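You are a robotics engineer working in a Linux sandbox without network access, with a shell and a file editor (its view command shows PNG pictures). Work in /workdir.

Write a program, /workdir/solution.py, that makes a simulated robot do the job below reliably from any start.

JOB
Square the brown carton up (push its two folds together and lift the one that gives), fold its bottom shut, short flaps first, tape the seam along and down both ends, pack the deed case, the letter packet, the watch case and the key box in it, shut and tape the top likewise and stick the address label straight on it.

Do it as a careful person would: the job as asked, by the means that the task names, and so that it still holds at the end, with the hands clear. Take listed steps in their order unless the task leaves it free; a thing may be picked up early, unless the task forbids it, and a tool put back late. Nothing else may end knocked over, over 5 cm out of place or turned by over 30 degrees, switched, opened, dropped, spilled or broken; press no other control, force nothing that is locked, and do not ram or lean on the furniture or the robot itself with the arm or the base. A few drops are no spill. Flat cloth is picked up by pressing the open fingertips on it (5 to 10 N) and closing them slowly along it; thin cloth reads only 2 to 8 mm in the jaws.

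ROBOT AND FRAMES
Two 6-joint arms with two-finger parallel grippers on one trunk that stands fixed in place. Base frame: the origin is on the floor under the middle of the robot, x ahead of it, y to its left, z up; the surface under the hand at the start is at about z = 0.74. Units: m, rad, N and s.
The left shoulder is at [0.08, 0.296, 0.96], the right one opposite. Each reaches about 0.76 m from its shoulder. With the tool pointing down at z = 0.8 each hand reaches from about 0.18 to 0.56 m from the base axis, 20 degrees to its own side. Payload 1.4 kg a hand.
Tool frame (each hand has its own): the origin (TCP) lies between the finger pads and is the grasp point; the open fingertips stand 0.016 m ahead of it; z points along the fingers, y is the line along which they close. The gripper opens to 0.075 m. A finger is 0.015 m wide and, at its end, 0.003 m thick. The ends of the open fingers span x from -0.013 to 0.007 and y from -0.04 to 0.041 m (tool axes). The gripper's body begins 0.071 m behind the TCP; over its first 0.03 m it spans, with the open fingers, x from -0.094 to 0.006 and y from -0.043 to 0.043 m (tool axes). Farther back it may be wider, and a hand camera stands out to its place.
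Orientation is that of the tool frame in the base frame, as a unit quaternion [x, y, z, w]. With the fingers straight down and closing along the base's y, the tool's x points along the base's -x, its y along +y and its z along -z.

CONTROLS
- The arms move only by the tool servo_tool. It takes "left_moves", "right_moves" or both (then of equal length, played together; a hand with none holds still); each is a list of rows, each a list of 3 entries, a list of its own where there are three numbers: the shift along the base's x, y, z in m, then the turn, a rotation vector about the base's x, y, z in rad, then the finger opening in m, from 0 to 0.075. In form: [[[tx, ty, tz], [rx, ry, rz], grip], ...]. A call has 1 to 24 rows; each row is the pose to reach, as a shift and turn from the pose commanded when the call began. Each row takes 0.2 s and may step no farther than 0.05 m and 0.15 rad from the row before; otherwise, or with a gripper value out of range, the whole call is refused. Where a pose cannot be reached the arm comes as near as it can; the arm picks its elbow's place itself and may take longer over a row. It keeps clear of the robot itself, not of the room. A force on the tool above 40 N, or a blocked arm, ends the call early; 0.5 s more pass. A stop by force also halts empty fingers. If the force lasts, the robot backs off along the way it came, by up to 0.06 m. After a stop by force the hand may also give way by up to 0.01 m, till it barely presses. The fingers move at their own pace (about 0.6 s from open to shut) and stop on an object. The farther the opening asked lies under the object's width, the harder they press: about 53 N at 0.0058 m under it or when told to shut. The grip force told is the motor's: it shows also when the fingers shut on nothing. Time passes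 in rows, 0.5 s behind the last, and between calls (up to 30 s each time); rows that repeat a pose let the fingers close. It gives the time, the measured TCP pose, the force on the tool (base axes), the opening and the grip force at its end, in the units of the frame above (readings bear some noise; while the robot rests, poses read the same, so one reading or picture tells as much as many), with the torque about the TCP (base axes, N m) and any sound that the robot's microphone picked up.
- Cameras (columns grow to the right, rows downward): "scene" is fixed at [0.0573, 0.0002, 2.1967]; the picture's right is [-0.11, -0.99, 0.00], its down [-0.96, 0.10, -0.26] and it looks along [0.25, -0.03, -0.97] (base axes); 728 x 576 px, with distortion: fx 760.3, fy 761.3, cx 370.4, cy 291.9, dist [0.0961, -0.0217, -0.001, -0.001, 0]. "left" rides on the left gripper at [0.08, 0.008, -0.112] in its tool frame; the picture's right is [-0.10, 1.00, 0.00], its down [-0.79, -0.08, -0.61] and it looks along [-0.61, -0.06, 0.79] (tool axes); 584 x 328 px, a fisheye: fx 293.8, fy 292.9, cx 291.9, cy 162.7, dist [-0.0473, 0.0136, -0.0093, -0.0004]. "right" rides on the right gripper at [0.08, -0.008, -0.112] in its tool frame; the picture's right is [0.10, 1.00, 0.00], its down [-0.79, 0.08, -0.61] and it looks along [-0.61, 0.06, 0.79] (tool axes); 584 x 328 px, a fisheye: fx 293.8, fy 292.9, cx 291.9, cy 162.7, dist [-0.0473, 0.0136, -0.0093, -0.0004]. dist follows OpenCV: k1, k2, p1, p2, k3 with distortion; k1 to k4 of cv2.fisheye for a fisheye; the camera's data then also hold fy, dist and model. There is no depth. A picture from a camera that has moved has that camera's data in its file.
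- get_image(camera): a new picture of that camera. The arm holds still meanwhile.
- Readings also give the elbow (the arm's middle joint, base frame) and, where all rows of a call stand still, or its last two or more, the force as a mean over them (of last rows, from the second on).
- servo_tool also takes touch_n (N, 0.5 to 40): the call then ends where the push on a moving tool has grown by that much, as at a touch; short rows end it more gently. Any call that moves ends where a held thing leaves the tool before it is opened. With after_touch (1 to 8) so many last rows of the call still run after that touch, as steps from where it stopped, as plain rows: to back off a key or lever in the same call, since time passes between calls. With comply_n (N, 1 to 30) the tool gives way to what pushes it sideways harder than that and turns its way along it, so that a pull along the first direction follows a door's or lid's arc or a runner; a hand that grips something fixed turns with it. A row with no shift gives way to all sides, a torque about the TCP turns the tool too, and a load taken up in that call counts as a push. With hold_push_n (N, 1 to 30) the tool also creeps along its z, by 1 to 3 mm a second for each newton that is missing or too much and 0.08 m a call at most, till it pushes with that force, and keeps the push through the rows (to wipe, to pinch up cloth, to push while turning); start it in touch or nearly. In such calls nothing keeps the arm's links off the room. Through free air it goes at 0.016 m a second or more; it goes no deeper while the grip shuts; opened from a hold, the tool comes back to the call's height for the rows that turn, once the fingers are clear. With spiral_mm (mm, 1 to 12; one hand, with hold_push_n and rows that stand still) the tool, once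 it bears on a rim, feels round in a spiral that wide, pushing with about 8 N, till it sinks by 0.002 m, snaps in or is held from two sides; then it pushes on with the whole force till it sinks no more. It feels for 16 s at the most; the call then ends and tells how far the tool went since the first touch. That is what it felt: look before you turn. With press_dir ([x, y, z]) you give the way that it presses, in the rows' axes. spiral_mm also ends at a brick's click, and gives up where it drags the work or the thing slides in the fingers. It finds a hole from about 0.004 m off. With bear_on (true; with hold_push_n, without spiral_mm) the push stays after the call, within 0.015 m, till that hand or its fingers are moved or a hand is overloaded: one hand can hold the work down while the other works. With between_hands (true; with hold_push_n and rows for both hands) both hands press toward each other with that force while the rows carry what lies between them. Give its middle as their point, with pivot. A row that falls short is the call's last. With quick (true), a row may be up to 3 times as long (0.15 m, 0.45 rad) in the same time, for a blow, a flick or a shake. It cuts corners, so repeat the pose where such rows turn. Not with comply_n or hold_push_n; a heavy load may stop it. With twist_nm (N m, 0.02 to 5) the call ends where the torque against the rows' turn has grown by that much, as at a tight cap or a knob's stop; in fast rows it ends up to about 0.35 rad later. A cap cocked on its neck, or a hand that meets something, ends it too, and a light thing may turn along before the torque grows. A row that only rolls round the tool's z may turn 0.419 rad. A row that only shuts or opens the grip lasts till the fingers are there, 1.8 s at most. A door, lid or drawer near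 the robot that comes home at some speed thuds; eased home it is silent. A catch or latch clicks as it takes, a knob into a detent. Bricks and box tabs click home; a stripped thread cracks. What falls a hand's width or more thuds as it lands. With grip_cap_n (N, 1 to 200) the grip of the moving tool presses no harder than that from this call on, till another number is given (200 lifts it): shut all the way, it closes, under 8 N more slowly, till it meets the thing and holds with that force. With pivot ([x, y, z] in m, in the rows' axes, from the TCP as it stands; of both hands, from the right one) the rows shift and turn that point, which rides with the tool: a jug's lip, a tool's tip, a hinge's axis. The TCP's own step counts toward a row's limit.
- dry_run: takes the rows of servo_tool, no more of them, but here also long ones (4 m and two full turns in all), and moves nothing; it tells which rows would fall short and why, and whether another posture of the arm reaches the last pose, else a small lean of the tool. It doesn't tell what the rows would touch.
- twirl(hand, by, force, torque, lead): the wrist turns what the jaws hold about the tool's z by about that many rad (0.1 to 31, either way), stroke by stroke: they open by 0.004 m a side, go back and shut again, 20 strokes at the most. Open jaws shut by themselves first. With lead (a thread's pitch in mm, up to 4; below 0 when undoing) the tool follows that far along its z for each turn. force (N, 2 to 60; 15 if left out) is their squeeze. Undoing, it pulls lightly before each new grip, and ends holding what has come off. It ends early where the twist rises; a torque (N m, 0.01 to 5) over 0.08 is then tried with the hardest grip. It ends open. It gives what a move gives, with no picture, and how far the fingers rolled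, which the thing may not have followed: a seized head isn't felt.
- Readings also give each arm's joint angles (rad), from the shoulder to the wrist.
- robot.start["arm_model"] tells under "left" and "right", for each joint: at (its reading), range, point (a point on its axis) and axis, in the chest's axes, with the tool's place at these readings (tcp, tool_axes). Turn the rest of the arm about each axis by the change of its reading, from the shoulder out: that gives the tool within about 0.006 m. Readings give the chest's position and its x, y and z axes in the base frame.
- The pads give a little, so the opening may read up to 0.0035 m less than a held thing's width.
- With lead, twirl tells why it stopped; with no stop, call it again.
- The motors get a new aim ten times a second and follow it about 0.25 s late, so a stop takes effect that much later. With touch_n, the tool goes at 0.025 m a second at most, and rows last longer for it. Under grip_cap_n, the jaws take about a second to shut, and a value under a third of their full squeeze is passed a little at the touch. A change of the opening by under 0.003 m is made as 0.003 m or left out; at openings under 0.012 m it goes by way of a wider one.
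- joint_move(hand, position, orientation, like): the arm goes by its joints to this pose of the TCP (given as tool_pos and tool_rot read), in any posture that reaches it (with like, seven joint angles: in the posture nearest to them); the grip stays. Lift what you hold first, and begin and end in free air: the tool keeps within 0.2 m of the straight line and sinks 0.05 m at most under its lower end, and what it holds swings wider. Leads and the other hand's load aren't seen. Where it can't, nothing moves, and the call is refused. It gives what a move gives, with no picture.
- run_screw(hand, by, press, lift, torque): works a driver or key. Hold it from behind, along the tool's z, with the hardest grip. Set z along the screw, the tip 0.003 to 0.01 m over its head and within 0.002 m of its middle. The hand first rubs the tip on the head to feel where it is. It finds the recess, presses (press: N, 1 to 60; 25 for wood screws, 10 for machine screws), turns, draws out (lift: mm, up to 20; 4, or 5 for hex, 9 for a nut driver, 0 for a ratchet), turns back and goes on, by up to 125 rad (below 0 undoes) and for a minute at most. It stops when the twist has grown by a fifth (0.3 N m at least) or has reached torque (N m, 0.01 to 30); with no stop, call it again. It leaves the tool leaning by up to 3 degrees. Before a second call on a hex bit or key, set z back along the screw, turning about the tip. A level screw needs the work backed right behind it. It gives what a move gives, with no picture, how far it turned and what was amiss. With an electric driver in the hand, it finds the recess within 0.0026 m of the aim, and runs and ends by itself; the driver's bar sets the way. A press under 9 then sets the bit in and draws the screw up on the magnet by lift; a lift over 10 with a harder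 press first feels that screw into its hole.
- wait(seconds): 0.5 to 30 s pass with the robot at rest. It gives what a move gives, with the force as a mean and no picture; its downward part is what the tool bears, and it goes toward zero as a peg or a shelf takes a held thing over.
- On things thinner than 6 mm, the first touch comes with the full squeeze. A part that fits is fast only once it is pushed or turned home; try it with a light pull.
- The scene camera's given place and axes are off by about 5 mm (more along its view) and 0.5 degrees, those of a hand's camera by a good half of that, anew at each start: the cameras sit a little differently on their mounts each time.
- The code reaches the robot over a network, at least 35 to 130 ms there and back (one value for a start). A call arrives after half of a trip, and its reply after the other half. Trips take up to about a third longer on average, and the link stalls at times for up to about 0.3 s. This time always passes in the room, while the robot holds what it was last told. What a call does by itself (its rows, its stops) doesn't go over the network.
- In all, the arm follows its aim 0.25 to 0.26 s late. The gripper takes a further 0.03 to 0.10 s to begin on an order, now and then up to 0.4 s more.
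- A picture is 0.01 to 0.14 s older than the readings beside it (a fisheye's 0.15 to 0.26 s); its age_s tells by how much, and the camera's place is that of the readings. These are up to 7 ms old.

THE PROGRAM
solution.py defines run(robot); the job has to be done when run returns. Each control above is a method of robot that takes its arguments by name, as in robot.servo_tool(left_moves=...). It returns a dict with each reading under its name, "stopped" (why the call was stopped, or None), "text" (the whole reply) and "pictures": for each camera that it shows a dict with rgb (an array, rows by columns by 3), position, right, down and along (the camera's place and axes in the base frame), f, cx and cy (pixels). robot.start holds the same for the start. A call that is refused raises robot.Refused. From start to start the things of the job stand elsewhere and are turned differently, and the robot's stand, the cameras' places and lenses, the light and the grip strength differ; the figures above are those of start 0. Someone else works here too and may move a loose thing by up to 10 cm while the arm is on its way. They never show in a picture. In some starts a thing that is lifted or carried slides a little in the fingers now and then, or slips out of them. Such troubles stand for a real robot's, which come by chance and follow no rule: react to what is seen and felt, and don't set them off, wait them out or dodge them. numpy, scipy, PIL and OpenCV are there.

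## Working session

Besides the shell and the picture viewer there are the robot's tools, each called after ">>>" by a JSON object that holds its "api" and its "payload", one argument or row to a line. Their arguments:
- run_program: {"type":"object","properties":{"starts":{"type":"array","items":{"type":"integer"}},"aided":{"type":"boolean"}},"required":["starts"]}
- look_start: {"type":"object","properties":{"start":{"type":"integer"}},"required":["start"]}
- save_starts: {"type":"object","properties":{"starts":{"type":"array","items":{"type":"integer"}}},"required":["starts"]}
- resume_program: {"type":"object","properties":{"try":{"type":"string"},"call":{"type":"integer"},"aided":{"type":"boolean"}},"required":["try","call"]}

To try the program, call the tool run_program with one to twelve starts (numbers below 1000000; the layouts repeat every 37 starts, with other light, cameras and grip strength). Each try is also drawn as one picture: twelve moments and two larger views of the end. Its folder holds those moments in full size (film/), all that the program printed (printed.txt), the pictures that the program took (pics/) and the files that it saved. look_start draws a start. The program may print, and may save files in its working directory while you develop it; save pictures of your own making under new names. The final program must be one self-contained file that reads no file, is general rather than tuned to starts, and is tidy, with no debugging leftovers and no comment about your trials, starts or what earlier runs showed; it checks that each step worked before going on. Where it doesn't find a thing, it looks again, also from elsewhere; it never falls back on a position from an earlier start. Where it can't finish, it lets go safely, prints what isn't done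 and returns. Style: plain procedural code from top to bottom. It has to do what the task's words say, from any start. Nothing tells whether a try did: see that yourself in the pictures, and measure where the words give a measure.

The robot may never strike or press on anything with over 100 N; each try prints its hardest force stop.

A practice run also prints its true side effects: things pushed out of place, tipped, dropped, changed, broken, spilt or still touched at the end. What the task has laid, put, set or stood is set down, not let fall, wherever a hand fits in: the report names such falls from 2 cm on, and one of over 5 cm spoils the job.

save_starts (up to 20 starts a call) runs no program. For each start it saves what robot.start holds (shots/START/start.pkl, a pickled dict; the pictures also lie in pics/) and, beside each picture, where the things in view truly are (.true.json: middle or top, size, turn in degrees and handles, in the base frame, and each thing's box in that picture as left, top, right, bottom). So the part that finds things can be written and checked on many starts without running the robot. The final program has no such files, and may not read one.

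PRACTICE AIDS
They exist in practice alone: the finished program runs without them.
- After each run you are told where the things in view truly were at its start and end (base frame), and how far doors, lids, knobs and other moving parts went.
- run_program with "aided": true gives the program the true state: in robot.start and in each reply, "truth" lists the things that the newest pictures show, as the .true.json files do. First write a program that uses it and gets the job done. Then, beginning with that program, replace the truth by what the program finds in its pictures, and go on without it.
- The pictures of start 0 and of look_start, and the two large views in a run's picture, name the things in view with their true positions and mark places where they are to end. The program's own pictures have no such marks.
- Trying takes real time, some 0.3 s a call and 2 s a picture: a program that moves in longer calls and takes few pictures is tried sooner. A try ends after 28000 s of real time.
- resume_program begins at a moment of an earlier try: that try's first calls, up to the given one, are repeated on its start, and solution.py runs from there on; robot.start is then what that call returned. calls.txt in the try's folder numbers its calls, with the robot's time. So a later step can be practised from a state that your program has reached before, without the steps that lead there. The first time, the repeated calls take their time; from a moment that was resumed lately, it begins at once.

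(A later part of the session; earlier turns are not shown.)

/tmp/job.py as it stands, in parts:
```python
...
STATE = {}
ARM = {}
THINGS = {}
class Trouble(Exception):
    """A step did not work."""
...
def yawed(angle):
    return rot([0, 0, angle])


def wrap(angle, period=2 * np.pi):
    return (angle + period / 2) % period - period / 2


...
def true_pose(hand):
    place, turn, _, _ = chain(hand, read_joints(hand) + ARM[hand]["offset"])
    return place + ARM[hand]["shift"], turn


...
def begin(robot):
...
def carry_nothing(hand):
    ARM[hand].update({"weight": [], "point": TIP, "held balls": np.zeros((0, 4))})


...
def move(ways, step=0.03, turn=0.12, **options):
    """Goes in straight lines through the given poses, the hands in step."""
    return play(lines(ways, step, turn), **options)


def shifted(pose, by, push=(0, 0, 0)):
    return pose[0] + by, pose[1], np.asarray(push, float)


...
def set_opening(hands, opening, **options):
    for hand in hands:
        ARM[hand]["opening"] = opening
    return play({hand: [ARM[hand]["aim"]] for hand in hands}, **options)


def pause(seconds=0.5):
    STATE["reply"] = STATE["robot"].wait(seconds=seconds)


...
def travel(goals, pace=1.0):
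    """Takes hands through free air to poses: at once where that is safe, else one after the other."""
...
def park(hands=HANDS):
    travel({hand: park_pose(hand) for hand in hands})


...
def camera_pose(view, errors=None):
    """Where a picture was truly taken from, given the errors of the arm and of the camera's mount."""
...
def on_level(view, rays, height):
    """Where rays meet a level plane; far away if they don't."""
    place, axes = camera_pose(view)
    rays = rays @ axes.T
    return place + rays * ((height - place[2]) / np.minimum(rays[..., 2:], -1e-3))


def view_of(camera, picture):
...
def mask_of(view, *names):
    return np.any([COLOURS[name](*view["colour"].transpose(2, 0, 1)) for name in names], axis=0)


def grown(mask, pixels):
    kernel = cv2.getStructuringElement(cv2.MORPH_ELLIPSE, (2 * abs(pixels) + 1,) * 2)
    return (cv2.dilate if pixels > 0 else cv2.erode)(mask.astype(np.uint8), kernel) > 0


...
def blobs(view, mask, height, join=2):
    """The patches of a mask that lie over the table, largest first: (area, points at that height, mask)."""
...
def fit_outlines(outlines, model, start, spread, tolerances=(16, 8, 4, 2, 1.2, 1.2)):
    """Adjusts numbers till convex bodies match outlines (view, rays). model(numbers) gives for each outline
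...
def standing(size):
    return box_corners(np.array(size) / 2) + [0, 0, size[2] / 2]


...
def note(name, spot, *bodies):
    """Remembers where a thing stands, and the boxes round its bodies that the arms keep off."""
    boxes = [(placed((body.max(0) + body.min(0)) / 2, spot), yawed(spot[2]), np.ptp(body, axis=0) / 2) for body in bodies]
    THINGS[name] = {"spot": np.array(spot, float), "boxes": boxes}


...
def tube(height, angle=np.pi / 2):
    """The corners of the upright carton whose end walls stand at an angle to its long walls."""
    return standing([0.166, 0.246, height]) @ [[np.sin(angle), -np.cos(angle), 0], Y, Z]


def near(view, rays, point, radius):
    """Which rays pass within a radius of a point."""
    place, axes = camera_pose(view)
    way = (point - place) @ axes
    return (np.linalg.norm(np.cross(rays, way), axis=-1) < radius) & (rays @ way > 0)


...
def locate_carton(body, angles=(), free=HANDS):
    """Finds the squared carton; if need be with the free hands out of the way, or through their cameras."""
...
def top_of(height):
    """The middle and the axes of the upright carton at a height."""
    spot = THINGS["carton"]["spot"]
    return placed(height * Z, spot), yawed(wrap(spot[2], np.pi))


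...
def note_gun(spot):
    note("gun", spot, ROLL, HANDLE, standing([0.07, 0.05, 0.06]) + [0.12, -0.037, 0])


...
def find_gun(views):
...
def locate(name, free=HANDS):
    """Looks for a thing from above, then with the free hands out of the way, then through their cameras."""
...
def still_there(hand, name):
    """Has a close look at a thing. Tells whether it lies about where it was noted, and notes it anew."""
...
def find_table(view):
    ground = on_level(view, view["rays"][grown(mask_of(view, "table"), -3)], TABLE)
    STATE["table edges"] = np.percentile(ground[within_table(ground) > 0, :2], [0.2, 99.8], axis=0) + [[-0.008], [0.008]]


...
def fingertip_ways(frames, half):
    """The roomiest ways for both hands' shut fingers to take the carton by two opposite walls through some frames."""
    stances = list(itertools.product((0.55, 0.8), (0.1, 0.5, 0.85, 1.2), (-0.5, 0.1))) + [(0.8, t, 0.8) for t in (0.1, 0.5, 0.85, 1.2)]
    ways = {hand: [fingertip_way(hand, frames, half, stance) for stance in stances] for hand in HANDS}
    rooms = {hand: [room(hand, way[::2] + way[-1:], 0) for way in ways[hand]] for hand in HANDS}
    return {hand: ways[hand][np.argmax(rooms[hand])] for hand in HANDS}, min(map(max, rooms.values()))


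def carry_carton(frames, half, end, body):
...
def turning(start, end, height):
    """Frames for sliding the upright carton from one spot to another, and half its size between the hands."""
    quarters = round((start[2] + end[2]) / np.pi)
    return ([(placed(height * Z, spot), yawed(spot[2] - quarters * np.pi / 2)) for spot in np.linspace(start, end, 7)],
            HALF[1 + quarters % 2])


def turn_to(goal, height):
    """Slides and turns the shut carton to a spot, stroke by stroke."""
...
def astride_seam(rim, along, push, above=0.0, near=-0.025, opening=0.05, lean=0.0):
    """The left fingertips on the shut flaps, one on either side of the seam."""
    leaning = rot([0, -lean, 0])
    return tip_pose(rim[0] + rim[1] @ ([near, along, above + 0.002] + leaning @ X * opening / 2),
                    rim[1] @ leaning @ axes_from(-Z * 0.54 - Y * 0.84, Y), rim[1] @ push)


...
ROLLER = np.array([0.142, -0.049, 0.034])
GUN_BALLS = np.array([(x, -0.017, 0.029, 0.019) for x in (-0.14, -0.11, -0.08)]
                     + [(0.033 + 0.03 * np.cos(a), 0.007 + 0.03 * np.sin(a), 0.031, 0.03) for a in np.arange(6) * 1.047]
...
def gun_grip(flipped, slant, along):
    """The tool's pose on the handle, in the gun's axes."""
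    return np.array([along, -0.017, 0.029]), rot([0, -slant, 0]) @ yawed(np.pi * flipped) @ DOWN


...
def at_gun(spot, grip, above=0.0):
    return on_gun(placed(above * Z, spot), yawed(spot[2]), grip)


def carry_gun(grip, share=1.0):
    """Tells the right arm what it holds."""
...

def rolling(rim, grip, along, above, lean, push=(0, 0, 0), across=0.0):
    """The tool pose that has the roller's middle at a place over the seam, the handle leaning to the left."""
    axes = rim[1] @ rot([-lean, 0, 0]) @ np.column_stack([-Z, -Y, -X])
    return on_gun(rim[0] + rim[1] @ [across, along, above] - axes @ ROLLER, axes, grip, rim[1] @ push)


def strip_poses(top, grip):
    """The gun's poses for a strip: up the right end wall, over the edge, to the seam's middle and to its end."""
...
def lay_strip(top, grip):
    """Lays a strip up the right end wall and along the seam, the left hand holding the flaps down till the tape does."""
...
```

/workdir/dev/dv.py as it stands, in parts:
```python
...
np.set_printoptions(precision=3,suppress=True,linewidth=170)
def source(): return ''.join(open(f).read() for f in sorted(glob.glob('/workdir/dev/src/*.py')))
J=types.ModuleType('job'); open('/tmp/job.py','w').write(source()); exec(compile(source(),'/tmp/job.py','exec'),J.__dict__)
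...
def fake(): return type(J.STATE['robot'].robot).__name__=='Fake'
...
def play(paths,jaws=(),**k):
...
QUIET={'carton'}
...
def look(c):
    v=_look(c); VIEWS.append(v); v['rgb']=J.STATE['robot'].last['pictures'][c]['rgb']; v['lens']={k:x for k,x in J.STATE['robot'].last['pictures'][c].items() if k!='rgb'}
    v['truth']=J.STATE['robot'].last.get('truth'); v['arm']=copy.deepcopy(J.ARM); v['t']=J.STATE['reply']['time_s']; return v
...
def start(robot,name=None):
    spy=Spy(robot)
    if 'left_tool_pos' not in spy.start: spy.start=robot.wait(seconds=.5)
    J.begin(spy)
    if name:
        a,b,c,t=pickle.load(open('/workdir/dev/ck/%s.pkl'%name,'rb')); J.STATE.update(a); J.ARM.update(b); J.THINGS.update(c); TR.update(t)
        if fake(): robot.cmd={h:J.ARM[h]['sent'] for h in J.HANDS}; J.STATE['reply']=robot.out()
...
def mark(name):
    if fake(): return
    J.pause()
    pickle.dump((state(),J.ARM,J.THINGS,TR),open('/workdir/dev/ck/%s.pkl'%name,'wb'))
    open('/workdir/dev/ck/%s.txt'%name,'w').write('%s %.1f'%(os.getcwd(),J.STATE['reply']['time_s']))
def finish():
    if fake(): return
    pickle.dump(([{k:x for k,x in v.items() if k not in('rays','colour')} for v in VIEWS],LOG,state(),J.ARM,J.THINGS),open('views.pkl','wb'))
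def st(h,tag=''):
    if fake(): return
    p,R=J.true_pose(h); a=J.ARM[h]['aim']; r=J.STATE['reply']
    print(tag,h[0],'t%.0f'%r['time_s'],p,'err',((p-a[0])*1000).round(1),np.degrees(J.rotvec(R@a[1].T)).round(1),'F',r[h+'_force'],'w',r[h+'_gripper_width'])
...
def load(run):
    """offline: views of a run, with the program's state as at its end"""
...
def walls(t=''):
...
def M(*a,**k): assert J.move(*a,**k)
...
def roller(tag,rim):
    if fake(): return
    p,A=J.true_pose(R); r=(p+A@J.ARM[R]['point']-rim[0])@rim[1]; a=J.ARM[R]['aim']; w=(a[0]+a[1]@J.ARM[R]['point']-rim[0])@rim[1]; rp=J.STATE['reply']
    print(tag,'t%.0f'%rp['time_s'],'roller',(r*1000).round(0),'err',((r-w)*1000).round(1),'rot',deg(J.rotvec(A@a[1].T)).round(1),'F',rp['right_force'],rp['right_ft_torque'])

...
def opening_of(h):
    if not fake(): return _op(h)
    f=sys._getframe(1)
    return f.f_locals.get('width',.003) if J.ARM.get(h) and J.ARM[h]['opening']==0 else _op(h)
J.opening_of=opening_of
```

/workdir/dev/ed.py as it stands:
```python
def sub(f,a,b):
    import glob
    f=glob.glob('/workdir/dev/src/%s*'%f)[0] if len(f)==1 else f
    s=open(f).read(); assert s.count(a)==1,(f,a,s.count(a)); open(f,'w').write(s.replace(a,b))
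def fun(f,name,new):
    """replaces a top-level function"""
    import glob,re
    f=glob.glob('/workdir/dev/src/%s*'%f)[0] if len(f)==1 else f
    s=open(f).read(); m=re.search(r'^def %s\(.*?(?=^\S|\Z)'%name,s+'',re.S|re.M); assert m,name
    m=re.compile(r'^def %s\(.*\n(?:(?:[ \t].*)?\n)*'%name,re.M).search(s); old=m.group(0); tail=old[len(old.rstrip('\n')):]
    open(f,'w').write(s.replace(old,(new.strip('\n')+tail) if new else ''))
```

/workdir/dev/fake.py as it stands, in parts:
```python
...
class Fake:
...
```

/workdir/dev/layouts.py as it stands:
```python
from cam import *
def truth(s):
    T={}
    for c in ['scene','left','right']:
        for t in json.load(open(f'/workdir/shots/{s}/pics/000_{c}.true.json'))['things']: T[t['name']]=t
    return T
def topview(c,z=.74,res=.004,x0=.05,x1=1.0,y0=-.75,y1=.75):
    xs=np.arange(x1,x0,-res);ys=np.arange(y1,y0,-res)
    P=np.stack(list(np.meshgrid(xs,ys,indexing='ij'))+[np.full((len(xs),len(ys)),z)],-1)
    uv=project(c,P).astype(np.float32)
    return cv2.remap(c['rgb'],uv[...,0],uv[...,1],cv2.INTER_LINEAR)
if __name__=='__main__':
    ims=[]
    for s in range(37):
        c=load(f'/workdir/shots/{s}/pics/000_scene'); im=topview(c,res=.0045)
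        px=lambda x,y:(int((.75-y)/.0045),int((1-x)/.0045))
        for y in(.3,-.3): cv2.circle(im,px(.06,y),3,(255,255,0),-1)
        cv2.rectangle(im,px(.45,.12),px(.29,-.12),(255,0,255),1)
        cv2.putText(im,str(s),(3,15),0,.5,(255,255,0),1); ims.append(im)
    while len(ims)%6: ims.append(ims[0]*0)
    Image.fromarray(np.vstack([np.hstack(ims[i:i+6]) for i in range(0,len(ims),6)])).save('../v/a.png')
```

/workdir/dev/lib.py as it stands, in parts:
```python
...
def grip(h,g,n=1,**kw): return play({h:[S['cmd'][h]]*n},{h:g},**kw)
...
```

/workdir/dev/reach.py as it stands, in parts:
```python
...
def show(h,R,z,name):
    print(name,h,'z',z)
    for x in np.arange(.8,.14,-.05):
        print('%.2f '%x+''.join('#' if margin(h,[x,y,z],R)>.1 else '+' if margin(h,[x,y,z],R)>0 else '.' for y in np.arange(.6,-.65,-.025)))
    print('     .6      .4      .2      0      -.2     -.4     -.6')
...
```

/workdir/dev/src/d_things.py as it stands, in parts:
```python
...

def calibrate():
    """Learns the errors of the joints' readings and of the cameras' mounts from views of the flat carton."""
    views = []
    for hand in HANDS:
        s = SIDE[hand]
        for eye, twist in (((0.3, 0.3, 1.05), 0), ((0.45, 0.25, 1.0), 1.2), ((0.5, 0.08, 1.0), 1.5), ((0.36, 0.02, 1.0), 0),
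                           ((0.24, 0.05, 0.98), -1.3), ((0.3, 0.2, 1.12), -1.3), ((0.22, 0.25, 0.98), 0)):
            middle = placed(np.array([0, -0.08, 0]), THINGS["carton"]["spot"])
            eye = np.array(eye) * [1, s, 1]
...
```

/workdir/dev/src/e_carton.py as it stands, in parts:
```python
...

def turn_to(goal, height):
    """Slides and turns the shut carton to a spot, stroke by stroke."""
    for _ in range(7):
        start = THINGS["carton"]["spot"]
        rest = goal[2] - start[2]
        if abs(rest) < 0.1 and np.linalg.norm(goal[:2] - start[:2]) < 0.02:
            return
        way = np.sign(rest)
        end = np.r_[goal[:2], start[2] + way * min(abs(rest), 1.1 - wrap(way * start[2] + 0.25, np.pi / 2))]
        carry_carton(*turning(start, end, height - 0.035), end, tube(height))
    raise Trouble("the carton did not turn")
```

```bash
cd /workdir; python - <<'E'
import sys; sys.path.insert(0,'/workdir/dev')
from ed import *
sub('g','''GUN_BALLS =''','''RING = np.array([(0.033 + 0.034 * np.cos(a), 0.009 + 0.034 * np.sin(a), 0.057) for a in np.arange(36) * np.pi / 18])
GUN_BALLS =''')
sub('g','''def rolling(''','''def gun_poses(spot, grip):
    """From where the hand's camera sees the lying gun, down to the grip."""
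    pose = at_gun(spot, grip)
    return [shifted(pose, 0.12 * Z + 0.035 * (pose[1] + yawed(spot[2])) @ X), shifted(pose, 0.07 * Z), pose]


def take_gun(grip, free):
    """Picks the gun up from where it was noted. Tells whether it was there to be had."""
    set_opening(["right"], 0.06)
    travel({"right": gun_poses(THINGS["gun"]["spot"], grip)[0]})
    if not still_there("right", "gun"):
        return False
    poses = gun_poses(THINGS["gun"]["spot"], grip)
    move({"right": poses[1:]}, 0.02)
    set_opening(["right"], 0)
    held = abs(opening_of("right") - 0.021) < 0.005
    if held:
        del THINGS["gun"]
        carry_gun(grip)
    else:
        set_opening(["right"], 0.06)
    move({"right": [shifted(poses[2], 0.1 * Z)]}, 0.02)
    return held


def put_gun(spot, grip):
    travel({"right": at_gun(spot, grip, 0.1)})
    move({"right": [at_gun(spot, grip, 0.012)]}, 0.02)
    move({"right": [at_gun(spot, grip)]}, 0.004)
    carry_nothing("right")
    play({"right": [at_gun(spot, grip)]})
    set_opening(["right"], 0.06)
    move({"right": [at_gun(spot, grip, 0.1)]})
    note_gun(spot)


def grip_as_seen(slant, along):
    """How the gun truly lies in the flipped grip, by the dark ring on its roll; None if that does not show."""
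    pause()
    view, tool = look("right"), true_pose("right")

    def model(numbers):
        place, axes = gun_grip(1, *numbers[:2])
        return [(camera_pose(view), tool[0] + (RING + numbers[2] * Y - place) @ axes @ tool[1].T)]

    red, _, light = cv2.split(view["colour"])
    ring = (cv2.morphologyEx(light, cv2.MORPH_BLACKHAT, np.ones((7, 7))) > 0.45) & (cv2.blur(red, (9, 9)) > 0.4)
    rays = view["rays"][ring & near(view, view["rays"], model([slant, along, 0])[0][1].mean(0), 0.055)]
    if len(rays) < 200:
        return None
    numbers, misses, _ = fit_outlines([(view, rays)], model, [slant, along, 0], [0.2, 0.02, 0.005], (30, 16, 8, 4, 2))
    STATE["fit"] = numbers, (abs(misses[0]) < 2.5).mean(), len(rays)
    return gun_grip(1, *numbers[:2]) if (abs(misses[0]) < 2.5).mean() > 0.5 else None


def rolling(''')
sub('g','def take_gun(grip, free)','def take_gun(grip)')
sub('/workdir/dev/dv.py',"f.f_locals.get('width',.003)","f.f_locals.get('width',.021 if 'gun' in f.f_code.co_name else .003)")
E
python - <<'E'
import sys; sys.path.insert(0,'/workdir/dev')
from dv import *
V,_=load('057'); J.STATE['table edges']=np.array([[.227,-.614],[.925,.684]])
for v in [v for v in V if v['camera']=='right'][:2]: print(J.find_gun([v]),J.STATE['fit'],J.THINGS.get('gun',{}).get('spot'))
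E
cat > solution.py <<'E'
import sys; sys.path.insert(0,'/workdir/dev')
from dv import *
def run(robot):
    start(robot,'topshut19')
    try:
        H=.1052; g=J.gun_grip(1,.2,-.038)
        def strip():
            J.locate('gun',[R]); s=J.THINGS['gun']['spot']; assert J.take_gun(g)
            if not fake(): J.grip_as_seen(.2,-.038); print(J.STATE['fit'])
            J.lay_strip(J.top_of(H),g)
            if not fake(): J.grip_as_seen(.2,-.038); print(J.STATE['fit'])
            J.put_gun(s,g); J.locate_carton(J.tube(H))
        strip()
        J.turn_to(np.array([.41,.02,J.THINGS['carton']['spot'][2]+np.pi]),H); J.look(L); top=J.top_of(H)
        J.ARM[L]['opening']=.05; J.travel({L:J.astride_seam(top,.15,0*Z,.04)}); J.look(L); M({L:[J.astride_seam(top,.1,0*Z,.01),J.astride_seam(top,.1,-10*Z)]},.01)
        strip(); J.park(); J.locate_carton(J.tube(H)); mark('sealed19')
    except (J.Trouble,AssertionError) as e: print(e); walls('end')
    finally: finish()
E
python dev/fake.py 19
```

```text
True 0.7986798679867987 [ 0.438 -0.324  0.065]
True 0.7254901960784313 [ 0.302 -0.383  1.17 ]
   WARN {('r', 'gun'): (-0.019, 0, 1)} run:13 strip:8 take_gun:1154 set_opening:292
   WARN {('r', 'plate'): (-0.005, 17, 18)} run:14 turn_to:998 carry_carton:965 travel:373
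   WARN {('l', 'plate'): (-0.015, 39, 42), ('r', 'plate'): (-0.012, 2, 42)} run:14 turn_to:998 carry_carton:966
   WARN {('l', 'plate'): (-0.008, 0, 1)} run:14 turn_to:998 carry_carton:964 set_opening:292
   WARN {('r', 'gun'): (-0.019, 0, 1)} run:16 strip:8 take_gun:1154 set_opening:292
time 165.20000000000002
```

```bash
cd /workdir; cat > dev/t6.py <<'E'
import sys; sys.path.insert(0,'/workdir/dev')
from dv import *
import fake as F, itertools
f=F.Fake(19); J.begin(f)
for H,dz in ((.1052,.035),(.1052,.02),(.1836,.035)):
  for y in (-.06,0,.06):
    print(H,dz,y,end=': ')
    for x in (.39,.41,.43,.45,.47):
        r=[J.fingertip_ways(*J.turning(np.array([x,y,a]),np.array([x,y,b]),H-dz))[1] for a,b in ((0,.8),(.8,2.37),(2.37,3.14))]
        print(x,(np.array(r)*1000).round(),end=' ')
    print()
E
python dev/t6.py
```

```text
Traceback (most recent call last):
  File "/workdir/dev/t6.py", line 4, in <module>
    f=F.Fake(19); J.begin(f)
                  ~~~~~~~^^^
  File "/tmp/job.py", line 179, in begin
    ARM[hand] = {"sent": read_pose(hand), "aim": read_pose(hand), "opening": min(OPEN, opening_of(hand)),
                                                                                       ~~~~~~~~~~^^^^^^
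  File "/workdir/dev/dv.py", line 165, in opening_of
    if not fake(): return _op(h)
           ~~~~^^
  File "/workdir/dev/dv.py", line 8, in fake
    def fake(): return type(J.STATE['robot'].robot).__name__=='Fake'
                            ^^^^^^^^^^^^^^^^^^^^^^
AttributeError: 'Fake' object has no attribute 'robot'
```

```bash
cd /workdir; sed -i "s/^def fake(): .*/def fake(): return type(getattr(J.STATE['robot'],'robot',J.STATE['robot'])).__name__=='Fake'/" dev/dv.py; time python dev/t6.py
```

```text
0.1052 0.035 -0.06: 0.39 [ -4. -27.  -1.] 0.41 [ 3. -9. 12.] 0.43 [17.  7. 28.] 0.45 [35. 10. 46.] 0.47 [51. 30. 56.] 
0.1052 0.035 0: 0.39 [ -4. -27.  -1.] 0.41 [ 3. -9. 12.] 0.43 [17.  7. 28.] 0.45 [35. 13. 46.] 0.47 [53. 30. 56.] 
0.1052 0.035 0.06: 0.39 [ -4. -29.  -1.] 0.41 [ 3. -9. 12.] 0.43 [17.  7. 28.] 0.45 [35. 17. 46.] 0.47 [53. 30. 54.] 
0.1052 0.02 -0.06: 0.39 [ 11. -26.  13.] 0.41 [16. -9. 23.] 0.43 [28. 11. 37.] 0.45 [42. 13. 53.] 0.47 [51. 31. 56.] 
0.1052 0.02 0: 0.39 [ 11. -29.  13.] 0.41 [16. -9. 23.] 0.43 [28. 11. 37.] 0.45 [42. 13. 53.] 0.47 [54. 32. 57.] 
0.1052 0.02 0.06: 0.39 [ 11. -29.  13.] 0.41 [16. -9. 23.] 0.43 [28. 11. 37.] 0.45 [42. 13. 53.] 0.47 [54. 30. 55.] 
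0.1836 0.035 -0.06: 0.39 [51. 18. 58.] 0.41 [54. 14. 55.] 0.43 [46. 13. 52.] 0.45 [37. 23. 47.] 0.47 [37. 38. 58.] 
0.1836 0.035 0: 0.39 [56. 27. 54.] 0.41 [64. 14. 62.] 0.43 [63. 13. 64.] 0.45 [58. 23. 59.] 0.47 [45. 42. 58.] 
0.1836 0.035 0.06: 0.39 [53. 24. 51.] 0.41 [55. 12. 59.] 0.43 [51. 10. 54.] 0.45 [47. 22. 44.] 0.47 [49. 42. 38.] 
real	0m12.734s
user	0m12.675s
sys	0m0.077s
```

```bash
cd /workdir; python - <<'E'
import sys; sys.path.insert(0,'dev')
from dv import *
import pickle,cv2
for s in range(37):
    st_=pickle.load(open(f'shots/{s}/start.pkl','rb'))
    class Rb: start=st_
    J.STATE.clear(); J.begin(Rb); v=J.view_of('scene',st_['pictures']['scene']); J.find_table(v)
    B=J.blobs(v,J.grown(J.mask_of(v,'white'),-1)&(J.on_level(v,v['rays'],J.TABLE)[...,0]>.5),J.TABLE,join=1)
    a,p,_=B[0]
    print(s,'%.3f'%a,np.percentile(p[:,:2],[.5,99.5],axis=0).T.ravel(),'%.3f'%(np.percentile(p[:,0],.5)-J.STATE['table edges'][0,0]),end=' | ' if s%2==0 else '\n')
E
python dev/sheet.py 072 'film/11' 1 1
```

```text
0 0.079 [ 0.676  0.953 -0.241  0.237] 0.438 | 1 0.075 [ 0.721  0.989 -0.375  0.136] 0.437
2 0.055 [ 0.784  1.003 -0.211  0.247] 0.490 | 3 0.064 [ 0.763  0.994 -0.319  0.17 ] 0.485
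4 0.061 [ 0.76   0.986 -0.303  0.174] 0.476 | 5 0.064 [ 0.667  0.895 -0.24   0.241] 0.478
6 0.070 [ 0.736  0.997 -0.394  0.127] 0.454 | 7 0.066 [ 0.793  1.037 -0.288  0.196] 0.462
8 0.078 [ 0.765  1.039 -0.44   0.251] 0.435 | 9 0.067 [ 0.765  1.    -0.354  0.134] 0.478
10 0.067 [ 0.629  0.888 -0.051  0.427] 0.444 | 11 0.056 [ 0.769  0.986 -0.224  0.236] 0.493
12 0.062 [ 0.712  0.937 -0.355  0.119] 0.475 | 13 0.063 [ 0.664  0.889 -0.263  0.218] 0.482
14 0.064 [ 0.721  0.955 -0.24   0.262] 0.484 | 15 0.060 [ 0.828  1.048 -0.066  0.418] 0.489
16 0.063 [ 0.655  0.887 -0.281  0.18 ] 0.473 | 17 0.067 [ 0.647  0.899 -0.307  0.174] 0.462
18 0.062 [ 0.823  1.05  -0.222  0.255] 0.481 | 19 0.062 [ 0.708  0.934 -0.248  0.236] 0.481
20 0.067 [ 0.653  0.894 -0.316  0.191] 0.470 | 21 0.063 [ 0.758  0.985 -0.245  0.249] 0.479
22 0.069 [ 0.626  0.89  -0.157  0.31 ] 0.447 | 23 0.059 [ 0.805  1.04  -0.206  0.268] 0.476
24 0.052 [ 0.747  1.001 -0.257  0.215] 0.464 | 25 0.063 [ 0.785  1.032 -0.345  0.185] 0.464
26 0.087 [ 0.604  0.89  -0.334  0.16 ] 0.418 | 27 0.066 [ 0.815  1.048 -0.149  0.343] 0.479
28 0.081 [ 0.646  0.943 -0.26   0.235] 0.416 | 29 0.065 [ 0.645  0.871 -0.244  0.234] 0.473
30 0.067 [ 0.71   0.965 -0.29   0.198] 0.463 | 31 0.087 [ 0.704  0.996 -0.438  0.099] 0.419
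32 0.073 [ 0.623  0.889 -0.438  0.102] 0.436 | 33 0.057 [ 0.731  0.948 -0.301  0.167] 0.493
34 0.063 [ 0.781  1.016 -0.266  0.217] 0.491 | 35 0.064 [ 0.715  0.945 -0.376  0.104] 0.480
36 0.077 [ 0.626  0.933 -0.148  0.336] 0.395 | /workdir/runs/072_start19 1 (640, 400)
```

View /workdir/runs/072_start19/film.png

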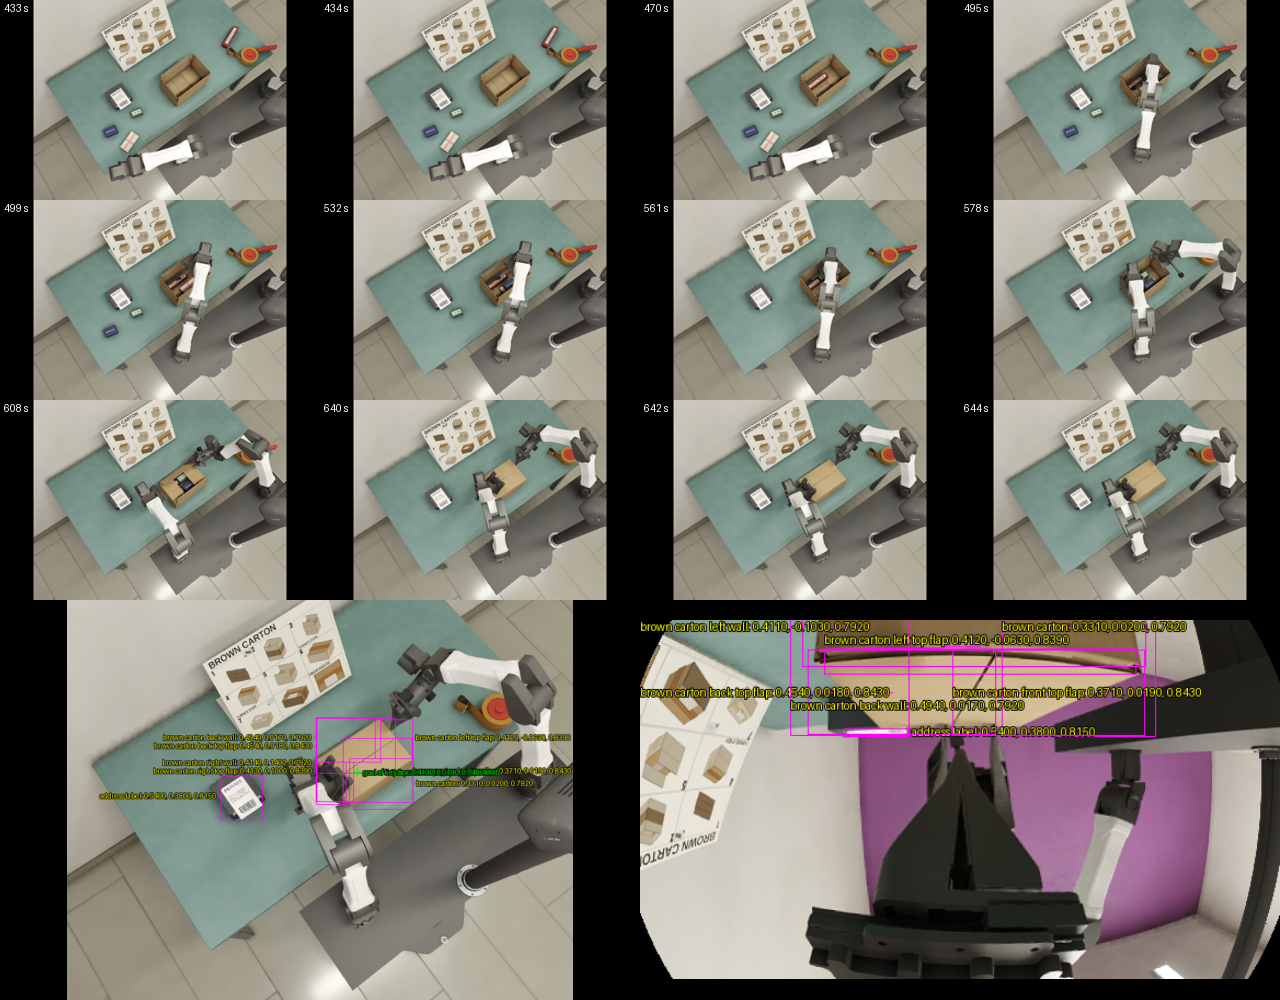

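```bash
cd /workdir; python - <<'E'
import sys; sys.path.insert(0,'/workdir/dev')
from ed import *
fun('e','turn_to','''
def turn_to(goal, height):
    """Slides and turns the shut carton to a spot, stroke by stroke."""
    for _ in range(7):
        start = THINGS["carton"]["spot"]
        rest = goal[2] - start[2]
        if abs(rest) < 0.1 and np.linalg.norm(goal[:2] - start[:2]) < 0.02:
            return
        stroke = 1.05 - wrap(np.sign(rest) * start[2] + 0.25, np.pi / 2)
        end = goal if abs(rest) < stroke else np.array([STATE["turning x"], goal[1], start[2] + np.sign(rest) * stroke])
        carry_carton(*turning(start, end, height - 0.025), end, tube(height))
    raise Trouble("the carton did not turn")
''')
sub('d','def calibrate(','''def find_poster(view):
    behind = on_level(view, view["rays"], TABLE)[..., 0] > 0.5
    for area, points, _ in blobs(view, grown(mask_of(view, "white"), -1) & behind, TABLE, join=1)[:1]:
        if area > 0.03:
            (x, right), (_, left) = np.percentile(points[:, :2], [0.5, 99.5], axis=0)
            note("poster", [x + 0.1, (left + right) / 2, 0], standing([0.21, left - right, 0.08]), standing([0.1, left - right, 0.25]))


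def calibrate(''')
E
sed -i 's/^        H=.1052;/        J.STATE["turning x"]=.455; J.find_poster(J.look("scene")); H=.1052;/' solution.py; python dev/fake.py 19
```

```text
   WARN {('r', 'gun'): (-0.019, 0, 1)} run:13 strip:8 take_gun:1162 set_opening:292
   WARN {('r', 'gun'): (-0.019, 0, 1)} run:16 strip:8 take_gun:1162 set_opening:292
time 166.80000000000004
```

>>> {"api": "resume_program", "payload": {
  "try": "072_start19",
  "call": 340,
  "aided": true
}}

```text
start 19: the program ran to its end; ended at 832 s after 85 calls; force stops 0; side effects: none; picture: runs/073_start19/film.png
truly, at the start (base frame, m): brown carton middle [0.45, 0.122, 0.742], turned -94.0 degrees; deed case middle [0.489, -0.445, 0.758], turned 113.0 degrees; brown carton inside top [0.405, 0.125, 0.823], turned -94.0 degrees; letter packet middle [0.308, 0.481, 0.752], turned 110.0 degrees; watch case middle [0.425, 0.538, 0.756], turned -101.0 degrees; key box middle [0.429, 0.348, 0.753], turned 77.0 degrees; address label middle [0.54, 0.38, 0.815], turned -90.0 degrees; brown carton back bottom flap middle [0.348, -0.031, 0.751], turned to 0.0 degrees (shut 90.0, open 0.0); brown carton front bottom flap middle [0.359, 0.128, 0.742], turned to 0.0 degrees (shut 90.0, open 0.0); brown carton back wall middle [0.439, -0.037, 0.751], turned to 178.0 degrees (shut 90.0, open 0.0); brown carton left bottom flap middle [0.365, 0.168, 0.748], turned to 0.0 degrees (shut 90.0, open 0.0); brown carton left wall middle [0.453, 0.162, 0.748], turned to 2.0 degrees (shut 90.0, open 0.0); label feeder middle [0.566, 0.38, 0.777], turned -90.0 degrees; brown carton back top flap middle [0.53, -0.043, 0.751], turned to 0.0 degrees (shut 90.0, open 0.0); brown carton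 left top flap middle [0.54, 0.157, 0.748], turned to 0.0 degrees (shut 90.0, open 0.0); brown carton front top flap middle [0.541, 0.116, 0.742], turned to 0.0 degrees (shut 90.0, open 0.0)
truly, at the end (base frame, m): brown carton middle [0.501, 0.016, 0.792], turned -95.0 degrees; address label middle [0.54, 0.38, 0.815], turned -90.0 degrees; red tape gun middle [0.321, -0.47, 0.769], turned 70.0 degrees
truly, parts that move: brown carton back bottom flap turns from 90 (shut) to 0 (open) degrees: 0 at the start, 0 to 90.2 on the way, 90 at the end; brown carton front bottom flap turns from 90 (shut) to 0 (open) degrees: 0 at the start, 0 to 90.2 on the way, 90 at the end; brown carton back wall turns from 90 (shut) to 0 (open) degrees: 178 at the start, 89.7 to 178 on the way, 90 at the end; brown carton left bottom flap turns from 90 (shut) to 0 (open) degrees: 0 at the start, 0 to 89.9 on the way, 89.7 at the end; brown carton left wall turns from 90 (shut) to 0 (open) degrees: 2 at the start, 2 to 90.3 on the way, 90 at the end; brown carton back top flap turns from 90 (shut) to 0 (open) degrees: 0 at the start, -1 to 90.3 on the way, 90.3 at the end; brown carton left top flap turns from 90 (shut) to 0 (open) degrees: 0 at the start, 0 to 111.3 on the way, 90 at the end; brown carton front top flap turns from 90 (shut) to 0 (open) degrees: 0 at the start, 0 to 90.3 on the way, 90.3 at the end
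  find gun scene None  err False
  find gun scene [ 0.298 -0.475  1.171] 0.93 err (array([-6.,  3.]), 1)
  find gun right [ 0.288 -0.478  1.182] 0.96 err (array([-16.,  -0.]), 2)
   WARN {('r', 'gun'): (-0.019, 0, 1)} run:13 strip:8 take_gun:1162 set_opening:292
(array([ 0.195, -0.033,  0.001]), np.float64(0.8931034482758621), 1450)
rip rip rip (array([ 0.204, -0.032,  0.002]), np.float64(0.9357729648991785), 1339)
   NOTE t697 heard: snap
  carton t706 90 [ 0.409  0.218 -0.106] 1.00 [  0.539   0.904   7.993 200.   ] true ([0.415, 0.22, 0.748], 84.0) rt 90 ft 90
  carton t724 90 [0.454 0.026 0.782] 1.00 [  0.895   0.917   7.008 200.   ] true None lt 90 rt 90 ft 90 bt 90
  carton t743 90 [0.459 0.027 2.336] 1.00 [  0.656   0.633   7.739 200.   ] true None lt 90 rt 90 ft 90 bt 90
  carton t762 90 [0.413 0.021 3.048] 1.00 [  0.69    0.893   8.977 200.   ] true None lt 90 rt 90 ft 90 bt 90
  find gun scene None  err False
  find gun scene [ 0.306 -0.469  1.207] 0.93 err (array([-6.,  4.]), 1)
  find gun right [ 0.295 -0.472  1.218] 0.96 err (array([-17.,   1.]), 2)
   WARN {('r', 'gun'): (-0.019, 0, 1)} run:16 strip:8 take_gun:1162 set_opening:292
(array([ 0.195, -0.032,  0.001]), np.float64(0.8956043956043956), 1456)
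rip rip rip rip rip    NOTE t814 heard: snap
(array([ 0.197, -0.031,  0.001]), np.float64(0.9516008935219658), 1343)
  carton t828 90 [0.413 0.021 3.046] 1.00 [  0.715   0.897   9.063 200.   ] true None
  carton t831 90 [0.413 0.021 3.046] 1.00 [  0.727   0.881   9.066 200.   ] true None
```

```bash
cd /workdir; sed -n '341,372p' runs/073_start19/calls.txt | tr '\n' ';'; python dev/sheet.py 073 scene,right,left 4 0.6 - 0:16
```

```text
341 643.7 s get_image;342 644.2 s get_image;343 649.5 s servo_tool;344 649.5 s get_image;345 651.0 s servo_tool;346 653.3 s servo_tool;347 654.3 s wait;348 654.4 s get_image;349 657.0 s servo_tool;350 658.1 s servo_tool;351 659.7 s servo_tool;352 660.8 s wait;353 660.9 s get_image;354 665.6 s servo_tool;355 670.4 s servo_tool;356 674.8 s servo_tool;357 679.2 s servo_tool;358 681.0 s servo_tool;359 686.0 s servo_tool;360 689.6 s servo_tool;361 692.4 s servo_tool;362 693.5 s wait;363 693.6 s get_image;364 696.9 s servo_tool;365 700.1 s servo_tool;366 701.7 s servo_tool;367 703.0 s servo_tool;368 703.8 s servo_tool;369 704.8 s servo_tool;370 706.2 s servo_tool;371 706.2 s get_image;372 707.6 s servo_tool;/workdir/runs/073_start19 16 (1744, 1380)
```

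View /workdir/v/a.png

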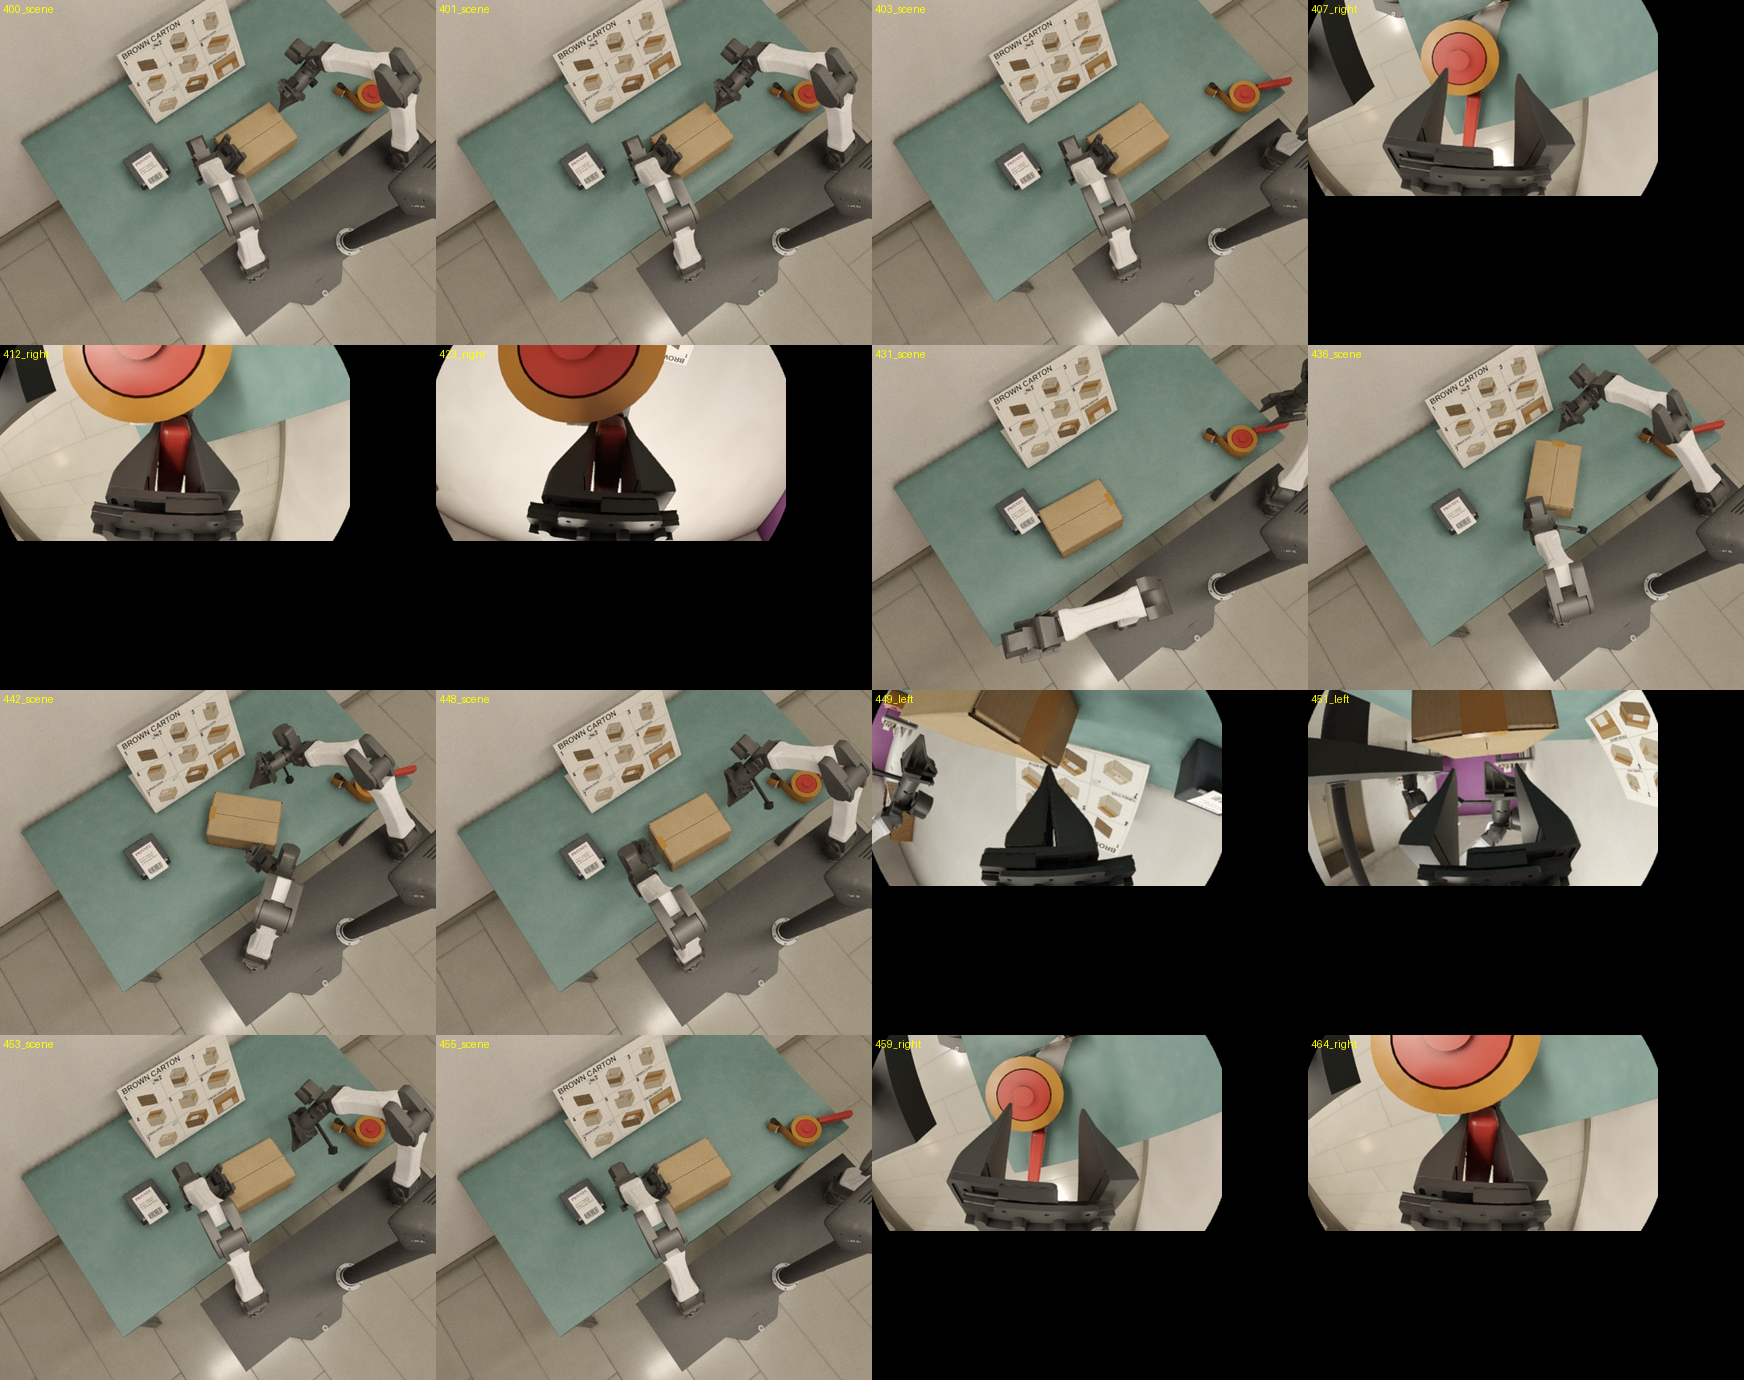

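View /workdir/runs/073_start19/film.png

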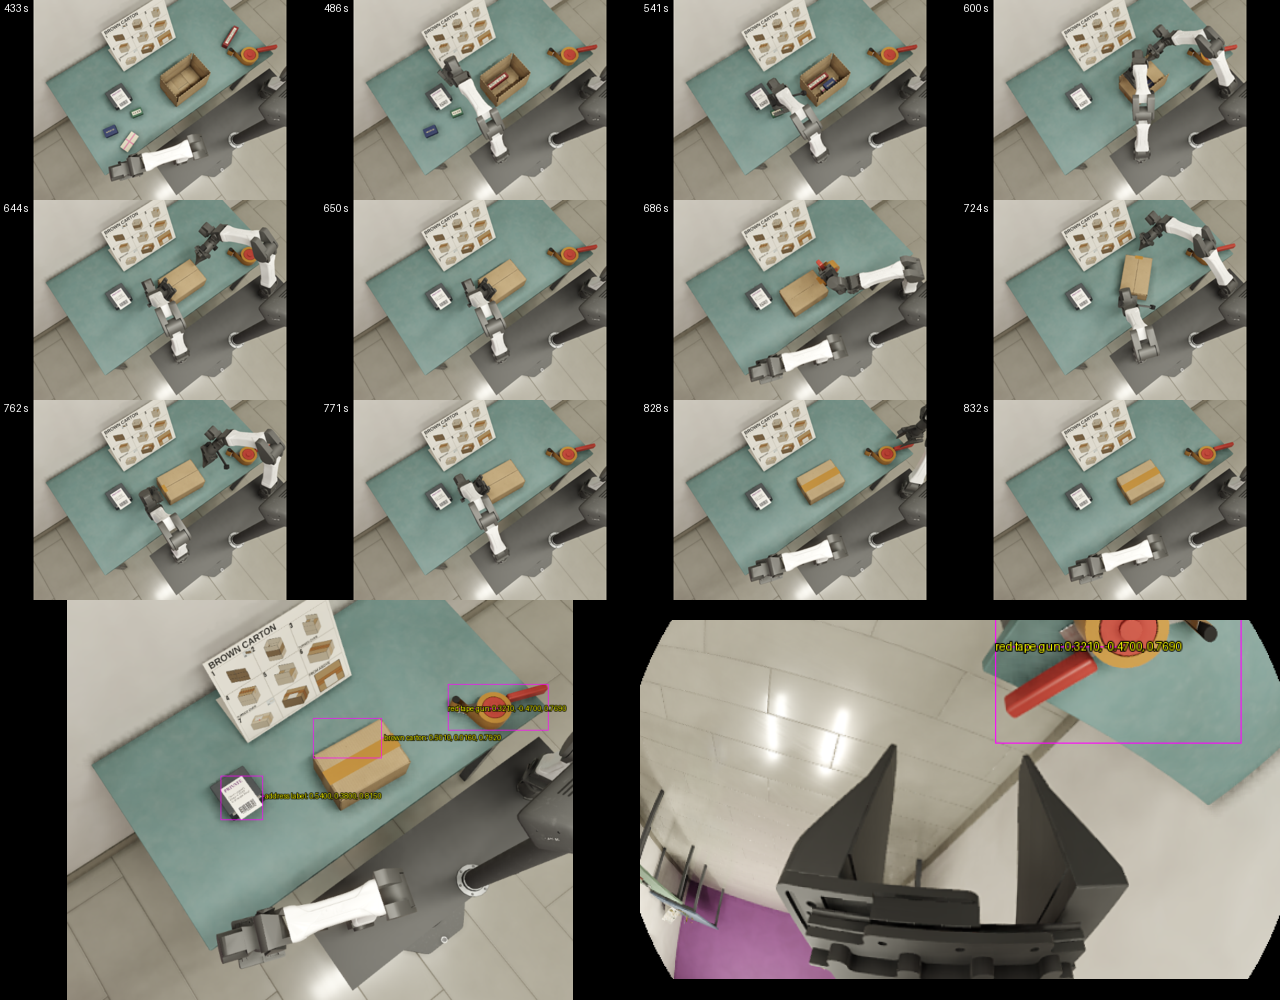

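```bash
cd /workdir; cat > solution.py <<'E'
import sys; sys.path.insert(0,'/workdir/dev')
from dv import *
def run(robot):
    start(robot,'topshut19')
    try:
        J.STATE["turning x"]=.455; J.find_poster(J.look("scene")); H=.1052; g=J.gun_grip(1,.2,-.038); QUIET.add('gun')
        J.locate('gun',[R]); s=J.THINGS['gun']['spot']; assert J.take_gun(g); J.STATE['gun spot']=s
        top=J.top_of(H); poses=J.strip_poses(top,g); J.travel({R:poses[0]}); mark('topgun19')
        poses[11:11]=[J.rolling(top,g,a,.012,.1,-8*Z) for a in (-.105,-.095,-.085,-.07,-.05)]
        for i in range(1,16):
            M({R:[poses[i]],L:[J.astride_seam(top,.1,-18*Z-poses[i][2]@top[1]*Y)]},.006)
            if i>2: roller(i,top)
            if i in (10,12,15): st(L); J.look(L); J.look('scene')
    except (J.Trouble,AssertionError) as e: print(e); walls('end')
    finally: finish()
E
python dev/fake.py 19
```

```text
time 35.900000000000006
```

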